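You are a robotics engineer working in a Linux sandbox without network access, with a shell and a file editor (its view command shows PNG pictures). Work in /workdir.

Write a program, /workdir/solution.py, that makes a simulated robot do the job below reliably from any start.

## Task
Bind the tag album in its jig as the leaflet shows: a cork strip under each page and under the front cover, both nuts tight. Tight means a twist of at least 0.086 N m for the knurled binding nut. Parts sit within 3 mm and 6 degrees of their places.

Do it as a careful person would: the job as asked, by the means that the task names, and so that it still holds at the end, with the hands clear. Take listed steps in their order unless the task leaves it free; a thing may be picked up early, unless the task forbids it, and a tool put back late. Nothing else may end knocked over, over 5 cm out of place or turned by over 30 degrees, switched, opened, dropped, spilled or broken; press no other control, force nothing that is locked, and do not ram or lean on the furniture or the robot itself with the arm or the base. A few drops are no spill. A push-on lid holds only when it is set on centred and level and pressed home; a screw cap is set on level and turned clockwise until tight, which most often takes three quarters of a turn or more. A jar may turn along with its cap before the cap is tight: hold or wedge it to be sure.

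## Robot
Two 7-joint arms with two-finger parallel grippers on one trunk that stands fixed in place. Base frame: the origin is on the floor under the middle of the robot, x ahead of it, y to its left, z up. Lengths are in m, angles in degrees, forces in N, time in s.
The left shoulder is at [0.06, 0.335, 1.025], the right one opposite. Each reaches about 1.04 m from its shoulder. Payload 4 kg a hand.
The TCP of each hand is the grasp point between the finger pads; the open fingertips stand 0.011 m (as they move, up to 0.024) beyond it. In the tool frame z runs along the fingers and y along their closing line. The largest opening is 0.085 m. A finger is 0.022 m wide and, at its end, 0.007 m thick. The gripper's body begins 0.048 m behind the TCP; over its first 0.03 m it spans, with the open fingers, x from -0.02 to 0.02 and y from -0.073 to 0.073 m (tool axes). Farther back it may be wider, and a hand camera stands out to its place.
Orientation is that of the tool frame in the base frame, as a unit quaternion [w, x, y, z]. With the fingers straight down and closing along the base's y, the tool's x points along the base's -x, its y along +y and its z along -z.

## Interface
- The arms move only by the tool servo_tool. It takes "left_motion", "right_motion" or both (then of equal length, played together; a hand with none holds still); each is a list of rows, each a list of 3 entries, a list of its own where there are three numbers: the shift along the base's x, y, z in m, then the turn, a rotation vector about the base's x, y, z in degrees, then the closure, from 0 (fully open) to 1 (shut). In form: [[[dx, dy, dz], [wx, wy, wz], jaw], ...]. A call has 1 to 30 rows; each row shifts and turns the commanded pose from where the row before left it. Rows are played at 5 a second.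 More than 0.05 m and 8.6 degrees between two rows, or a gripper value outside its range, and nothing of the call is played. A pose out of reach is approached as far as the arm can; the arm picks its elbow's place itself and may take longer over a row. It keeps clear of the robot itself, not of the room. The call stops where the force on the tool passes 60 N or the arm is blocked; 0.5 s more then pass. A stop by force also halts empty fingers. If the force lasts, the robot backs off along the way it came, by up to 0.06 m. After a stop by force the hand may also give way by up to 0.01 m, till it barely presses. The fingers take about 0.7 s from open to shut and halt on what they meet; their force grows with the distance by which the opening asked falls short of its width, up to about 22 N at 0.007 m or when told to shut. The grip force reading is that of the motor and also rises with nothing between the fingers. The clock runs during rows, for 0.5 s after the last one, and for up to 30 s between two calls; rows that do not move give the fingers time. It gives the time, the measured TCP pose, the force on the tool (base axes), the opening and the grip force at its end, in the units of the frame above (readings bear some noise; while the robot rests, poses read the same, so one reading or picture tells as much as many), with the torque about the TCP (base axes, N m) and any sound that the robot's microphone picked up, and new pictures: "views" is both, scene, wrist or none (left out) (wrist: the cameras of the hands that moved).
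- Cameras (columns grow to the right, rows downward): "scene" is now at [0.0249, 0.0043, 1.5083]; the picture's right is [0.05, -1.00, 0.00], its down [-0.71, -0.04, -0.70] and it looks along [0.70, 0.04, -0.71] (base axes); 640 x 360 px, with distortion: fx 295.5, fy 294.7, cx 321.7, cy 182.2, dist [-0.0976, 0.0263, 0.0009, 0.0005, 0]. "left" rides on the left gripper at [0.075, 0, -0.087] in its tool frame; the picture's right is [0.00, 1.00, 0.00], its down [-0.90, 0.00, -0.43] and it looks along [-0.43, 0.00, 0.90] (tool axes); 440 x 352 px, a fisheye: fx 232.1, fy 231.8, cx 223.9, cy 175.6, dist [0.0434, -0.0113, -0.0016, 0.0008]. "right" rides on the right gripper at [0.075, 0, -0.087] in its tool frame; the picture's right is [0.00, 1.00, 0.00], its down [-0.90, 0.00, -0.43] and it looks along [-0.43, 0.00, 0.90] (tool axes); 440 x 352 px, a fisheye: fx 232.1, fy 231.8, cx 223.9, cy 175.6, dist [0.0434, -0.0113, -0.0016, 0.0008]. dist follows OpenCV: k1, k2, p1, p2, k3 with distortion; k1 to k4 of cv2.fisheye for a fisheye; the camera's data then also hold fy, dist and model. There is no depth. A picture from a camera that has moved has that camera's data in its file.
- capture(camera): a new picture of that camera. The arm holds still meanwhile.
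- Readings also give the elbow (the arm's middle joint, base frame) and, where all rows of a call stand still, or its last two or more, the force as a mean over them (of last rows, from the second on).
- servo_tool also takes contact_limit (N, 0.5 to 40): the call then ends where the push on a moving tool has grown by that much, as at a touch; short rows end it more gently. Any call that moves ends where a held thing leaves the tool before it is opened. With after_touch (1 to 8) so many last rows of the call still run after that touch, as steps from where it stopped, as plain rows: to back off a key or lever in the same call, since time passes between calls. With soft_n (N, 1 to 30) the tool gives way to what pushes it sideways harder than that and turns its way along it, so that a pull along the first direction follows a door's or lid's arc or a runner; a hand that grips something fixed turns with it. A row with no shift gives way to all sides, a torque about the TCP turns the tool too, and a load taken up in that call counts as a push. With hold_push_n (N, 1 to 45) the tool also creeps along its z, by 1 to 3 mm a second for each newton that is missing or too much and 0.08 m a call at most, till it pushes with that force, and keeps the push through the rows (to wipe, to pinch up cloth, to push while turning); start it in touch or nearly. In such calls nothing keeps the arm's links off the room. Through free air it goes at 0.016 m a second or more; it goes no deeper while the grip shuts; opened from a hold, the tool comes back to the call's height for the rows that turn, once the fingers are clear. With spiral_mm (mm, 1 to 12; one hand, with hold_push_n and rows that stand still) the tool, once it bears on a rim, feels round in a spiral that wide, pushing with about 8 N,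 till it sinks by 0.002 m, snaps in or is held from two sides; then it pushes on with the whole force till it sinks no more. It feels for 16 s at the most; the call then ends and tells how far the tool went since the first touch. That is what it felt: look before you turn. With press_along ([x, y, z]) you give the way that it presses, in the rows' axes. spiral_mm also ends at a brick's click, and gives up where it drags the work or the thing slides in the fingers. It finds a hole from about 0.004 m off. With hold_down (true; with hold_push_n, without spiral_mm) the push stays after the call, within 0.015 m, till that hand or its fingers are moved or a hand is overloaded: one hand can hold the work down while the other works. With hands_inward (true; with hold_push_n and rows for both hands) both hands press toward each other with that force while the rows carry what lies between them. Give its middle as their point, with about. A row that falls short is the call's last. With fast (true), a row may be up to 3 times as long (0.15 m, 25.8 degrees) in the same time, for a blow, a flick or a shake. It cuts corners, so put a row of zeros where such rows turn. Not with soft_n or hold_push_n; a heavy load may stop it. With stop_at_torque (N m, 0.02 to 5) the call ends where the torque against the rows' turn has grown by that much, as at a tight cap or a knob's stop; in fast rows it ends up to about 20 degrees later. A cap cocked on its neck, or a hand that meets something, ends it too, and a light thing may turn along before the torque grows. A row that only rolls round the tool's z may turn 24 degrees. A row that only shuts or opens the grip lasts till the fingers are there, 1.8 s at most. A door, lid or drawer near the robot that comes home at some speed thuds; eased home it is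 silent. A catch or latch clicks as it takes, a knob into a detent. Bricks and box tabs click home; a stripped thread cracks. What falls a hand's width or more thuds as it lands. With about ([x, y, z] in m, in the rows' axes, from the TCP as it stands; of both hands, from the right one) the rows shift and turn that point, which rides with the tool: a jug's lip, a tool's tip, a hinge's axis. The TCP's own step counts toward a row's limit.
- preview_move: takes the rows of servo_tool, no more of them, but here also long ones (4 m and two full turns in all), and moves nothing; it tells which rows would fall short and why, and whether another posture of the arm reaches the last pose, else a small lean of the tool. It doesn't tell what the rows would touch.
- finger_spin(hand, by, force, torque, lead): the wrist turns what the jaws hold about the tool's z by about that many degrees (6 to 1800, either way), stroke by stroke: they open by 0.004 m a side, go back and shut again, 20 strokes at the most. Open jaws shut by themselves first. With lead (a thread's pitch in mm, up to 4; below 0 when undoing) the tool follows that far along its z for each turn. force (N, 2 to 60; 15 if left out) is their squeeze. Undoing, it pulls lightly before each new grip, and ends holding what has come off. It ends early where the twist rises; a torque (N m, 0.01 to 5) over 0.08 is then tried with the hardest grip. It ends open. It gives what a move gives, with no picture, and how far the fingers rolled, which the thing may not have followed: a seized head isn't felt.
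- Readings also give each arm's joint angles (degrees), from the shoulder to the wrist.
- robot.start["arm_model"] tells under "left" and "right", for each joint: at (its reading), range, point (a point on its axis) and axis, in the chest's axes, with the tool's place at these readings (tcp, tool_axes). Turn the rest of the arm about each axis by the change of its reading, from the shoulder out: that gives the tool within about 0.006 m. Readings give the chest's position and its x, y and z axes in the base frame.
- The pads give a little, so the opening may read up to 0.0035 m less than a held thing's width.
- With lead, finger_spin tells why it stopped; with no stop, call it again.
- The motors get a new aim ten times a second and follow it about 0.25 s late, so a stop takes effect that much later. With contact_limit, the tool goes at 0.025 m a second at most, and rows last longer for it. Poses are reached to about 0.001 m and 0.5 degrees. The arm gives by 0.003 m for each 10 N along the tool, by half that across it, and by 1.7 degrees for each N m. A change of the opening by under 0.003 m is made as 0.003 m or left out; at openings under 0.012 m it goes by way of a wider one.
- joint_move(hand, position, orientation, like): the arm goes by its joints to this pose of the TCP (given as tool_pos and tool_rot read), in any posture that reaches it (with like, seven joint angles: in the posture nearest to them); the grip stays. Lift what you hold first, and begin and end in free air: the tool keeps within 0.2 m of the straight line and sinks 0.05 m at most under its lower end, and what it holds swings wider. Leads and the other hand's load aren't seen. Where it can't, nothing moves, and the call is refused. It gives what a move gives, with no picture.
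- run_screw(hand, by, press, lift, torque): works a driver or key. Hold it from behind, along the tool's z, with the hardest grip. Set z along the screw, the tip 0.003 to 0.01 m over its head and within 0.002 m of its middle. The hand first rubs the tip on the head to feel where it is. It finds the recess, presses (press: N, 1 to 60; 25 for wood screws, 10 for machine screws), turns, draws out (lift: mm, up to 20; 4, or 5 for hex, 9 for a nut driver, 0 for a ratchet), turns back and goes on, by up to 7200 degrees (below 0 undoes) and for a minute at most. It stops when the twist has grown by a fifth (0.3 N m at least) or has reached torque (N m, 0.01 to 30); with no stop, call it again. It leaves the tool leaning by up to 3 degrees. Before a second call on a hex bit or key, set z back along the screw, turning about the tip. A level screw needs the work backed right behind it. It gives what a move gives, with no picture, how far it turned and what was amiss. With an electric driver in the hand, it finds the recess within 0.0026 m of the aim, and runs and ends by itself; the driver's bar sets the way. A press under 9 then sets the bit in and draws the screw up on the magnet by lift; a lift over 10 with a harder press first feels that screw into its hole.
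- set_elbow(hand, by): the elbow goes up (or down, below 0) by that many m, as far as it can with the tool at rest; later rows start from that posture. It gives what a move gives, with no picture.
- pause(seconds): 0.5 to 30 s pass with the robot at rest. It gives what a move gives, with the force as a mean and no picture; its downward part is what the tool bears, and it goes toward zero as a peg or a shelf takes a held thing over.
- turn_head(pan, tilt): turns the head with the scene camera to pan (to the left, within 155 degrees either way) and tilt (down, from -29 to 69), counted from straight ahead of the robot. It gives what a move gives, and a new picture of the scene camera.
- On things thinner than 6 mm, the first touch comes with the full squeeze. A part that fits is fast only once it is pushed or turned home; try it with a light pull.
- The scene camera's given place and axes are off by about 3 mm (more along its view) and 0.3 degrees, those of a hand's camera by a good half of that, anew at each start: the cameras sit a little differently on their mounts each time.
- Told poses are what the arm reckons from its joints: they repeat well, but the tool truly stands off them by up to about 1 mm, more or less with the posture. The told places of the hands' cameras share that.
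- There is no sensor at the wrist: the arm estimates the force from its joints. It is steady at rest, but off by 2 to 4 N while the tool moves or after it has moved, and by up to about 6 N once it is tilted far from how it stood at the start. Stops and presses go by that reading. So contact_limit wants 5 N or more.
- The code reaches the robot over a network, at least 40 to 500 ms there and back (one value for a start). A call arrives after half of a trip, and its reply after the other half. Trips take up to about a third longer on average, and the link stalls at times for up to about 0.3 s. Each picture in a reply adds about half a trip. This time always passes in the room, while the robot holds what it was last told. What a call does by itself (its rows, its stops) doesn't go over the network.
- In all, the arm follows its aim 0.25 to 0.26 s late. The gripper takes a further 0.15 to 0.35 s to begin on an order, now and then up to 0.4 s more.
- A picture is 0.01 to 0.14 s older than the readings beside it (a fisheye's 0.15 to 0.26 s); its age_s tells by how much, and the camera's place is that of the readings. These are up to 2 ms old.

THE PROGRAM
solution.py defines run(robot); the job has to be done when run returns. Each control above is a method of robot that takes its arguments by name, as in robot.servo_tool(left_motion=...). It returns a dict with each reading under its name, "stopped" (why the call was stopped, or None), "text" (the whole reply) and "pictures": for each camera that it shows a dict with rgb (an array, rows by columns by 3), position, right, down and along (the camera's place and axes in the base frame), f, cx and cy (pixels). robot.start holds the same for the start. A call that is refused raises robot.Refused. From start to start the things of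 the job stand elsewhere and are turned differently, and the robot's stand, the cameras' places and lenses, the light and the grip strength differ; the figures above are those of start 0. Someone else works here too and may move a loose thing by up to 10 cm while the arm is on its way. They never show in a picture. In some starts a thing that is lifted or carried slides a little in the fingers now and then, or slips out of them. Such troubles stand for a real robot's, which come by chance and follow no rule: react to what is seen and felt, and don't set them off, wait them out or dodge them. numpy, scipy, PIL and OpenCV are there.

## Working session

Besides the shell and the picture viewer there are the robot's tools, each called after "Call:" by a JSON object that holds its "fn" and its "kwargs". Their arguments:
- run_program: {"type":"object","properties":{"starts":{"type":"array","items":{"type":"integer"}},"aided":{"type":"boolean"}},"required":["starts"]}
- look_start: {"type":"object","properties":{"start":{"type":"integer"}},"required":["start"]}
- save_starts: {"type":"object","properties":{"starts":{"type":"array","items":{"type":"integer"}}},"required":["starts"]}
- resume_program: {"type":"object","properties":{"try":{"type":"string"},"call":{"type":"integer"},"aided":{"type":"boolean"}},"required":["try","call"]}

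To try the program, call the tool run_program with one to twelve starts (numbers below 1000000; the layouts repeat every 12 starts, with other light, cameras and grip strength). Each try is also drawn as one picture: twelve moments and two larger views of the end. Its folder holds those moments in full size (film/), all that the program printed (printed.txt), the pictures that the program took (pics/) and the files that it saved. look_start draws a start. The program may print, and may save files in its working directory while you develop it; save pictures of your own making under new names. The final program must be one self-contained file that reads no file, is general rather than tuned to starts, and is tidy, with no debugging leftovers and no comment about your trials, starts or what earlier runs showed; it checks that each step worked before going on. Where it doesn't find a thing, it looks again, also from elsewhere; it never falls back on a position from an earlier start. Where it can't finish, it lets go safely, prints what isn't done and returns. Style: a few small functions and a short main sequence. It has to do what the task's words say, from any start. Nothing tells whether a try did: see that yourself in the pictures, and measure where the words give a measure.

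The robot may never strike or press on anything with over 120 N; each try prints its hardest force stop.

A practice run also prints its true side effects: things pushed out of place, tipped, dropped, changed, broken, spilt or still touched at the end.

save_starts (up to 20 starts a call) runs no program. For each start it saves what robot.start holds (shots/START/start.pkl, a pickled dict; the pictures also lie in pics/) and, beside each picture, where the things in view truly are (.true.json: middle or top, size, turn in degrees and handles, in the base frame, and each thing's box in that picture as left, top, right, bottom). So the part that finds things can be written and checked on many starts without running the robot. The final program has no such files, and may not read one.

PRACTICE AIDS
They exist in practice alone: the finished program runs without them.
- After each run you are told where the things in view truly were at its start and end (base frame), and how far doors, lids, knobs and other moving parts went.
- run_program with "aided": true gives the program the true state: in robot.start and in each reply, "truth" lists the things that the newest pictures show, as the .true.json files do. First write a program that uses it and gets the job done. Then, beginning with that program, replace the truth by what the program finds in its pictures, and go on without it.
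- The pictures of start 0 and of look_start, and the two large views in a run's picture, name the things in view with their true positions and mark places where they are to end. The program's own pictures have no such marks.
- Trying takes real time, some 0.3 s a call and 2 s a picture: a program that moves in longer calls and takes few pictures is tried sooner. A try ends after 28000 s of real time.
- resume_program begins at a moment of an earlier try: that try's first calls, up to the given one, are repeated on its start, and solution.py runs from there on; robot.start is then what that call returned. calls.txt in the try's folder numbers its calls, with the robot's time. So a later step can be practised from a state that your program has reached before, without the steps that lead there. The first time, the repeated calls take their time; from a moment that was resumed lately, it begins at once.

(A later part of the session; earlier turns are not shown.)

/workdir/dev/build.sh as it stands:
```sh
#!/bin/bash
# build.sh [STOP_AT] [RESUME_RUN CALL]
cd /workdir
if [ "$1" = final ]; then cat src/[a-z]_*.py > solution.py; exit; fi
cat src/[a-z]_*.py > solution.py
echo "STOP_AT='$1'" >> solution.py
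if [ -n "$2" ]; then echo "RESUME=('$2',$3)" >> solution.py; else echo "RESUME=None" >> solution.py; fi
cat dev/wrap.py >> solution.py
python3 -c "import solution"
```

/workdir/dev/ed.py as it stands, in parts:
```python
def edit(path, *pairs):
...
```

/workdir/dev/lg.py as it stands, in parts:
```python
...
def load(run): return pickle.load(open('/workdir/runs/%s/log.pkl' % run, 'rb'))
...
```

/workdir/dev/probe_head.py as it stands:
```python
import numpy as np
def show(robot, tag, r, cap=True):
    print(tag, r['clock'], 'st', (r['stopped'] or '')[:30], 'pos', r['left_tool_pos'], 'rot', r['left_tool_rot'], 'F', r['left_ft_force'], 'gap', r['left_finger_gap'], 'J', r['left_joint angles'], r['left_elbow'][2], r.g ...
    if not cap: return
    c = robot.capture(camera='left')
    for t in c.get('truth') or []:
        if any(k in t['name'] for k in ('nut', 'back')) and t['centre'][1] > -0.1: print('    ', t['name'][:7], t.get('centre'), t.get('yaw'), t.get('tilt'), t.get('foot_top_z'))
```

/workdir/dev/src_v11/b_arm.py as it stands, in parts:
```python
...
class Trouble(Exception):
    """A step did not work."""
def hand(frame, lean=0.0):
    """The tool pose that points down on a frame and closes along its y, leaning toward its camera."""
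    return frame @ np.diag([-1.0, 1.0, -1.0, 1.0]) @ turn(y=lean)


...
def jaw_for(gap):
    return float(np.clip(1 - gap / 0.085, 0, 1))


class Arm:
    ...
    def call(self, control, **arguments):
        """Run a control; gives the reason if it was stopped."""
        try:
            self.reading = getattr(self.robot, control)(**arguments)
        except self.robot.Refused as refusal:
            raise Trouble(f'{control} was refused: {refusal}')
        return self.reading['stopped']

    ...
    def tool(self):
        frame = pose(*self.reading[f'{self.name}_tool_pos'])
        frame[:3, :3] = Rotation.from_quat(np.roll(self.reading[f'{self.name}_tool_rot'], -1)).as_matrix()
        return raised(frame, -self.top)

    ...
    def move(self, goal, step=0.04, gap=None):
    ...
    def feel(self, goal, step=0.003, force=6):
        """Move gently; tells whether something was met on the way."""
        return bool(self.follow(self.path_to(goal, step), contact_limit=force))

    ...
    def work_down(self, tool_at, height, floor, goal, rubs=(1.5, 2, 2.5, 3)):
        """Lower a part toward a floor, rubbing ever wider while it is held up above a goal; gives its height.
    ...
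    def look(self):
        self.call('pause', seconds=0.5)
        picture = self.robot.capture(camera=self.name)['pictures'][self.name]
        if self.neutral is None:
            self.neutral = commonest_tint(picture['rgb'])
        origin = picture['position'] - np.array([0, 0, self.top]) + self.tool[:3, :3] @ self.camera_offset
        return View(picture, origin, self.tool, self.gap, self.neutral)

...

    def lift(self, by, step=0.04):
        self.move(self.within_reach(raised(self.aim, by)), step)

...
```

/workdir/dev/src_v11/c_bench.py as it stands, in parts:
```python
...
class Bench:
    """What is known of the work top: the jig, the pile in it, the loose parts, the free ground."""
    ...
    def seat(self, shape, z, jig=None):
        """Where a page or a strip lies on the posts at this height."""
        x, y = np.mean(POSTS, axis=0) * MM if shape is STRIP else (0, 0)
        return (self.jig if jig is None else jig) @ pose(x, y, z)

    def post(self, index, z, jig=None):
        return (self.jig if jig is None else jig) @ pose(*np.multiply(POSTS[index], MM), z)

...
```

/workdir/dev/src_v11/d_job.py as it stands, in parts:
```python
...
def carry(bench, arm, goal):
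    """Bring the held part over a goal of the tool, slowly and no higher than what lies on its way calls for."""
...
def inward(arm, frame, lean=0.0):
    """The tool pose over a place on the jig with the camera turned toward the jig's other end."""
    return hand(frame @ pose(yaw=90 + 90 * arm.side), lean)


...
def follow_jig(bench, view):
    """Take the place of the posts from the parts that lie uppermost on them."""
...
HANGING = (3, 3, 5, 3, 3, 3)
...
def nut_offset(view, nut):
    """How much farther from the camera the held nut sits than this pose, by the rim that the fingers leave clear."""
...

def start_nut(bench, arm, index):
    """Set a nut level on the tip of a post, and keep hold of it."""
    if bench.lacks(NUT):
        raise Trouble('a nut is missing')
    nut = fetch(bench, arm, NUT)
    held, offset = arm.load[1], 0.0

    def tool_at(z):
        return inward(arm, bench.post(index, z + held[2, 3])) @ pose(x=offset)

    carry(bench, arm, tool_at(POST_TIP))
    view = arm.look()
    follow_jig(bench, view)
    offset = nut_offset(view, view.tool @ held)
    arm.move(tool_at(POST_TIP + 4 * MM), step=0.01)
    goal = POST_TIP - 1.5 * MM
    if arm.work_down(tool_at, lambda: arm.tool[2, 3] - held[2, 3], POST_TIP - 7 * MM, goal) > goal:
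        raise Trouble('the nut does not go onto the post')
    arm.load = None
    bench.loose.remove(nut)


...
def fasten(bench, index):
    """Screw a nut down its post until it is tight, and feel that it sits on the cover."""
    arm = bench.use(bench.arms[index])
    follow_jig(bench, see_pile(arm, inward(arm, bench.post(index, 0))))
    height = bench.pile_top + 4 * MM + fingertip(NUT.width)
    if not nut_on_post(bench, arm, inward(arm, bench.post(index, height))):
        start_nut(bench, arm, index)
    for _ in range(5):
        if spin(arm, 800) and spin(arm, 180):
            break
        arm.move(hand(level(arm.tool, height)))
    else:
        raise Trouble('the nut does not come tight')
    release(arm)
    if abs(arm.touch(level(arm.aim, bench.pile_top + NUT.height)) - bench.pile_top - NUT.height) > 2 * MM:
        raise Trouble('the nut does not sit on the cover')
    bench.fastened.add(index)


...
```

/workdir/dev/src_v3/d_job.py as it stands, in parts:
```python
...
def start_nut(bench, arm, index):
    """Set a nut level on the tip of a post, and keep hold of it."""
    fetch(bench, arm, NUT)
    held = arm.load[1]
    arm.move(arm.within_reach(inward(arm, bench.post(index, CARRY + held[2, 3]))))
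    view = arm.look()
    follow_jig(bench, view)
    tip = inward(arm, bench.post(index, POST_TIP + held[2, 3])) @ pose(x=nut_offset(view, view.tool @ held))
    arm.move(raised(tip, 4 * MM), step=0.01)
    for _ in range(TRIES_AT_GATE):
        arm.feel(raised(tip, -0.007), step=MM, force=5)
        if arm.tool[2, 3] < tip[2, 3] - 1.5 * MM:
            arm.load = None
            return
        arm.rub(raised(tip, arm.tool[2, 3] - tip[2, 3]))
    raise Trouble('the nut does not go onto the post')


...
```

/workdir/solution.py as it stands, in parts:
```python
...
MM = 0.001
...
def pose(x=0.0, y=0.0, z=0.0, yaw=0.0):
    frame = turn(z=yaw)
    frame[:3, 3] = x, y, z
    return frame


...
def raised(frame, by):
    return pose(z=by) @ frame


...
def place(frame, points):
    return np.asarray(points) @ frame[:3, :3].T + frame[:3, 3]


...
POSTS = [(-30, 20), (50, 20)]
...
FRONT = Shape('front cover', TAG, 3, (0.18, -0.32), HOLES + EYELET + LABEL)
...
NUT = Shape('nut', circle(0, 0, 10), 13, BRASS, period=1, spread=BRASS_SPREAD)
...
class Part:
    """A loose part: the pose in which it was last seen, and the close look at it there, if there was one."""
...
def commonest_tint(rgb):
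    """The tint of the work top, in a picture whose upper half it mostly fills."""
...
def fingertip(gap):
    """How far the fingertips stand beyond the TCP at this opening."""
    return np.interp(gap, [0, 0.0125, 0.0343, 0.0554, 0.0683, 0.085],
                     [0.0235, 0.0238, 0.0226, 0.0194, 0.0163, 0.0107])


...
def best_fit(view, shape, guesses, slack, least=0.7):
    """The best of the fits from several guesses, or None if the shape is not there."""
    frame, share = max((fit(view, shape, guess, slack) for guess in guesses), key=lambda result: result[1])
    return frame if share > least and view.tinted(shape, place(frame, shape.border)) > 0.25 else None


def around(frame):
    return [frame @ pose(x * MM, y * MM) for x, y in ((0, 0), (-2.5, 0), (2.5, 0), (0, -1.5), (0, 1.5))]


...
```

View /tmp/a.png

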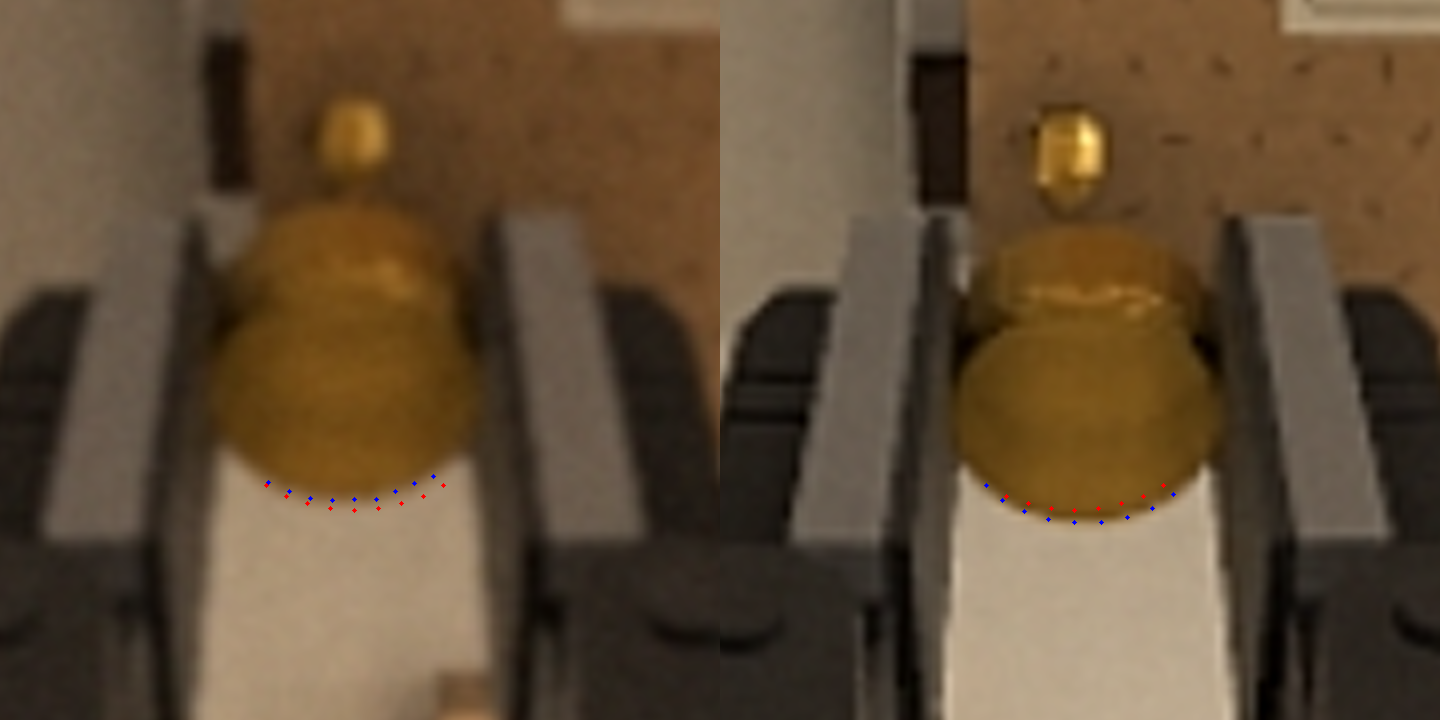

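```bash
cd /workdir && python3 - <<'E'
import sys; sys.path.insert(0,'dev')
from ed import edit
edit('src/b_arm.py', ('''    def lift(self, by, step=0.04):''', '''    def raise_elbow(self):
        """Bring the elbow up: from the side it would swing back during a spin, and jolt the hand."""
        self.call('set_elbow', hand=self.name, by=0.3)

    def lift(self, by, step=0.04):'''))
edit('src/d_job.py', ('''def start_nut(bench, arm, index):
    """Set a nut level on the tip of a post, and keep hold of it."""
''', '''def cover_height(bench, view, index):
    """How high the front cover is seen at a post."""
    cover = best_fit(view, FRONT, around(bench.seat(*bench.top_page)), HANGING)
    if cover is None:
        raise Trouble('the front cover is not where it was')
    return place(cover, [*np.multiply(POSTS[index], MM), 0])[2]


def press_nut(bench, arm, index, tool, cover):
    """Press the held nut straight down; tells whether it took the thread: it sank, or the cover rises with it."""
    arm.move(tool, step=0.01)
    arm.feel(raised(tool, -0.011), step=1.5 * MM, force=5)
    if (arm.tool @ arm.load[1])[2, 3] < POST_TIP - 1.5 * MM:
        return True
    pressed = arm.aim
    arm.lift(3.5 * MM)
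    taken = cover_height(bench, arm.look(), index) > cover + 1.5 * MM
    if taken:
        arm.feel(raised(pressed, -MM), step=1.5 * MM, force=5)
    return taken


def start_nut(bench, arm, index):
    """Set a nut level on the tip of a post, trying ever farther round its middle, and keep hold of it."""
'''), ('''    held, offset = arm.load[1], 0.0

    def tool_at(z):
        return inward(arm, bench.post(index, z + held[2, 3])) @ pose(x=offset)

    carry(bench, arm, tool_at(POST_TIP))
    view = arm.look()
    follow_jig(bench, view)
    offset = nut_offset(view, view.tool @ held)
    arm.move(tool_at(POST_TIP + 4 * MM), step=0.01)
    goal = POST_TIP - 1.5 * MM
    if arm.work_down(tool_at, lambda: arm.tool[2, 3] - held[2, 3], POST_TIP - 7 * MM, goal) > goal:
        raise Trouble('the nut does not go onto the post')
''', '''    held = arm.load[1]
    height = POST_TIP + 4 * MM + held[2, 3]
    carry(bench, arm, inward(arm, bench.post(index, height)))
    arm.raise_elbow()
    view = arm.look()
    follow_jig(bench, view)
    middle = inward(arm, bench.post(index, height)) @ pose(x=nut_offset(view, view.tool @ held))
    cover = cover_height(bench, view, index)
    spiral = [pose(yaw=137.5 * count)[:3, 0] * np.sqrt(count) * 0.9 * MM for count in range(16)]
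    if not any(press_nut(bench, arm, index, pose(*aside) @ middle, cover) for aside in spiral):
        raise Trouble('the nut does not go onto the post')
'''), ('''    height = bench.pile_top + 4 * MM + fingertip(NUT.width)
''', '''    arm.raise_elbow()
    height = bench.pile_top + 4 * MM + fingertip(NUT.width)
'''))
E
grep -n "rubs" src/*.py; (cat src/[a-z]_*.py dev/probe_head.py; cat <<'E'
def run(robot):
    bench = Bench(robot); arm = bench.left; arm.jaw = jaw_for(0.012)
    arm.neutral = commonest_tint(cv2.imread('/workdir/runs/036_start53/pics/008_left.png')[..., ::-1])
    while len(bench.pile) < 7: bench.pile.append((LAYERS[len(bench.pile)], bench.pile_top))
    bench.jig = pose(0.643, -0.019, 0, -90)
    held = pose(z=0.0245) @ np.diag([-1., 1, -1, 1]); arm.load = Part(NUT, pose()), held
    arm.move(hand(pose(0.662, 0.0125, 0.0963, 90)), step=0.01); arm.raise_elbow(); show(robot, 'elbow', arm.reading, False)
    view = arm.look(); follow_jig(bench, view); cover = cover_height(bench, view, 0); print('cover', cover)
    middle = hand(pose(0.662, 0.0135, 0.056 + 0.0268, 90))
    global cover_height_
    ch = cover_height
    def spy(*a):
        z = ch(*a); print('   cover rise %.2f' % ((z - cover) / MM), 'tool', arm.reading['left_tool_pos']); return z
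    globals()['cover_height'] = spy
    for count in range(16):
        aside = pose(yaw=137.5 * count)[:3, 0] * np.sqrt(count) * 0.9 * MM
        if press_nut(bench, arm, 0, pose(*aside) @ middle, cover): break
    show(robot, 'end %d' % count, arm.reading)
E
) | sed 's/^    global cover_height_$//' > solution.py; python3 -c "import solution"; awk 'length>120{print FILENAME": "FNR}' src/*.py
```

```text
src/b_arm.py:148:    def work_down(self, tool_at, height, floor, goal, rubs=(1.5, 2, 2.5, 3)):
src/b_arm.py:153:        for radius in (*rubs, None):
src/d_job.py:391:    z = arm.work_down(tool_at, height, floor, floor + 1.6 * MM, rubs=(1.5, 2.2))
```

Call:
{"fn": "resume_program", "kwargs": {"try": "036_start53", "call": 374, "aided": true}}

```text
start 53: the program ran to its end; ended at 630 s after 61 calls; force stops 0; side effects: album nut0 is still touched; picture: runs/043_start53/film.png
truly, at the start (base frame, m): cork strip middle [0.629, -0.18, 0.812], turned 20.0 degrees; green page middle [0.616, 0.321, 0.814], turned 178.0 degrees; cork strip middle [0.644, -0.222, 0.812], turned 20.0 degrees; pink page middle [0.611, 0.151, 0.814], turned 178.0 degrees; cork strip middle [0.66, -0.265, 0.812], turned 20.0 degrees; brown front cover middle [0.614, 0.236, 0.811], turned 178.0 degrees; knurled binding nut middle [0.69, 0.091, 0.806], turned 22.0 degrees; knurled binding nut middle [0.576, -0.092, 0.806], turned -78.0 degrees; page rest middle [0.614, 0.236, 0.805], turned -92.0 degrees; blue back cover middle [0.675, -0.04, 0.835], turned -90.0 degrees; binding jig middle [0.675, -0.04, 0.811], turned -90.0 degrees; strip rest middle [0.644, -0.222, 0.805], turned -70.0 degrees; album leaflet middle [0.822, -0.06, 0.94], turned -88.0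 degrees
truly, at the end (base frame, m): cork strip middle [0.662, -0.03, 0.823], turned 90.0 degrees; green page middle [0.642, -0.02, 0.83], turned -90.0 degrees; cork strip middle [0.662, -0.03, 0.831], turned 90.0 degrees; pink page middle [0.643, -0.02, 0.838], turned -91.0 degrees; cork strip middle [0.663, -0.03, 0.839], turned 90.0 degrees; brown front cover middle [0.643, -0.02, 0.843], turned -90.0 degrees; knurled binding nut middle [0.662, 0.01, 0.856], turned -9.0 degrees; knurled binding nut middle [0.558, -0.116, 0.806], turned -77.0 degrees; blue back cover middle [0.642, -0.021, 0.835], turned -90.0 degrees; binding jig middle [0.642, -0.021, 0.811], turned -90.0 degrees; album leaflet middle [0.822, -0.06, 0.94], turned -88.0 degrees; strip rest middle [0.644, -0.222, 0.805], turned -70.0 degrees; page rest middle [0.614, 0.236, 0.805], turned -92.0 degrees; middle left small parts cabinet drawer middle [0.775, -0.655, 0.897], slid to 0.0 (shut 0.0, open 0.125); top left small parts cabinet drawer middle [0.775, -0.655, 0.994], slid to 0.0 (shut 0.0, open 0.125); bottom left small parts cabinet drawer middle [0.775, -0.655, 0.8], slid to 0.0 (shut 0.0, open 0.125)
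truly, parts that move: middle left small parts cabinet drawer slides from 0 (shut) to 125 (open) mm: 0 at the start, 0 to 0 on the way, 0 at the end; top left small parts cabinet drawer slides from 0 (shut) to 125 (open) mm: 0 at the start, 0 to 0 on the way, 0 at the end; bottom left small parts cabinet drawer slides from 0 (shut) to 125 (open) mm: 0 at the start, 0 to 0 on the way, 0 at the end
elbow 573.2 st  pos [0.662, 0.0117, 0.8962] rot [-0.001, 0.71, -0.705, 0.001] F [0.5, -0.8, 0.2] gap 0.0196 J [25.2, 61.2, -10.2, 33.5, 9.0, 85.6, 58.8] 1.2281 None
cover 0.041845025046538184
   cover rise -0.36 tool [0.6623, 0.0129, 0.8826]
   cover rise -0.44 tool [0.6615, 0.0146, 0.8826]
   cover rise -0.31 tool [0.6615, 0.0124, 0.8822]
   cover rise 0.31 tool [0.6633, 0.0148, 0.8821]
   cover rise -0.02 tool [0.6603, 0.0136, 0.8825]
   cover rise -0.21 tool [0.6638, 0.0123, 0.8821]
   cover rise -0.49 tool [0.6614, 0.0155, 0.8825]
   cover rise 0.00 tool [0.6601, 0.0116, 0.8822]
   cover rise -0.11 tool [0.6649, 0.0151, 0.882]
   cover rise 0.02 tool [0.6593, 0.0143, 0.8826]
   cover rise 2.95 tool [0.6628, 0.0107, 0.8794]
end 10 630.2 st  pos [0.663, 0.0105, 0.8762] rot [0.0, -0.706, 0.708, 0.002] F [0.6, -1.7, 1.8] gap 0.0196 J [25.2, 62.5, -10.3, 34.5, 9.2, 83.8, 59.1] 1.2203 None
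     knurled [0.662, 0.01, 0.856] -9.0 0 [0.849, 0.862]
     blue ba [0.642, -0.02, 0.835] -90.0 0 [0.817, 0.853]
```

```bash
cd /workdir && dev/build.sh final && python3 -c "import solution" && cp -r src dev/src_v12 && cp solution.py dev/final_v12.py && sed -n '/^def nut_offset/,/^# ---.* the job/p' solution.py
```

```text
def nut_offset(view, nut):
    """How much farther from the camera the held nut sits than this pose, by the rim that the fingers leave clear."""
    normals = np.array([pose(yaw=yaw)[:3, 0] for yaw in range(140, 221, 10)]) @ view.tool[:3, :3].T
    radius, _, height = NUT_DRUMS[0]
    top = raised(nut, height * MM)[:3, 3]
    rim = top + normals * radius * MM
    edges, _ = nearest_edges(view, rim, normals, 5 * MM)
    offset = np.median(((edges - rim) * normals).sum(1))
    if abs(offset) > 2.5 * MM or view.tinted(NUT, top + normals * NUT.width / 4) < 0.1:
        raise Trouble('the nut has shifted in the fingers')
    return offset


def cover_height(bench, view, index):
    """How high the front cover is seen at a post."""
    cover = best_fit(view, FRONT, around(bench.seat(*bench.top_page)), HANGING)
    if cover is None:
        raise Trouble('the front cover is not where it was')
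    return place(cover, [*np.multiply(POSTS[index], MM), 0])[2]


def press_nut(bench, arm, index, tool, cover):
    """Press the held nut straight down; tells whether it took the thread: it sank, or the cover rises with it."""
    arm.move(tool, step=0.01)
    arm.feel(raised(tool, -0.011), step=1.5 * MM, force=5)
    if (arm.tool @ arm.load[1])[2, 3] < POST_TIP - 1.5 * MM:
        return True
    pressed = arm.aim
    arm.lift(3.5 * MM)
    taken = cover_height(bench, arm.look(), index) > cover + 1.5 * MM
    if taken:
        arm.feel(raised(pressed, -MM), step=1.5 * MM, force=5)
    return taken


def start_nut(bench, arm, index):
    """Set a nut level on the tip of a post, trying ever farther round its middle, and keep hold of it."""
    if bench.lacks(NUT):
        raise Trouble('a nut is missing')
    nut = fetch(bench, arm, NUT)
    held = arm.load[1]
    height = POST_TIP + 4 * MM + held[2, 3]
    carry(bench, arm, inward(arm, bench.post(index, height)))
    arm.raise_elbow()
    view = arm.look()
    follow_jig(bench, view)
    middle = inward(arm, bench.post(index, height)) @ pose(x=nut_offset(view, view.tool @ held))
    cover = cover_height(bench, view, index)
    spiral = [pose(yaw=137.5 * count)[:3, 0] * np.sqrt(count) * 0.9 * MM for count in range(16)]
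    if not any(press_nut(bench, arm, index, pose(*aside) @ middle, cover) for aside in spiral):
        raise Trouble('the nut does not go onto the post')
    arm.load = None
    bench.loose.remove(nut)


def spin(arm, by):
    """Turn the nut between the fingers; tells whether it came tight."""
    stopped = arm.call('finger_spin', hand=arm.name, by=by, force=15, torque=TORQUE, lead=PITCH)
    arm.aim, arm.jaw = arm.tool, jaw_for(arm.gap)
    if stopped and 'torque' not in stopped:
        raise Trouble(f'the nut did not turn: {stopped}')
    return bool(stopped)


def nut_on_post(bench, arm, tool):
    """Close the fingers round a post; tells whether they found a nut there."""
    if any(part.kind is NUT and apart(part.frame, tool) < 0.04 for part in bench.loose):
        return False
    arm.move(raised(tool, 0.02), gap=opening(NUT))
    arm.feel(tool, step=0.004, force=8)
    arm.grip(NUT.width - 0.008)
    return arm.gap > NUT.width - 3.5 * MM


def fasten(bench, index):
    """Screw a nut down its post until it is tight, and feel that it sits on the cover."""
    arm = bench.use(bench.arms[index])
    follow_jig(bench, see_pile(arm, inward(arm, bench.post(index, 0))))
    arm.raise_elbow()
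    height = bench.pile_top + 4 * MM + fingertip(NUT.width)
    if not nut_on_post(bench, arm, inward(arm, bench.post(index, height))):
        start_nut(bench, arm, index)
    for _ in range(5):
        if spin(arm, 800) and spin(arm, 180):
            break
        arm.move(hand(level(arm.tool, height)))
    else:
        raise Trouble('the nut does not come tight')
    release(arm)
    if abs(arm.touch(level(arm.aim, bench.pile_top + NUT.height)) - bench.pile_top - NUT.height) > 2 * MM:
        raise Trouble('the nut does not sit on the cover')
    bench.fastened.add(index)


# ---------------------------------------------------------------- the job
```

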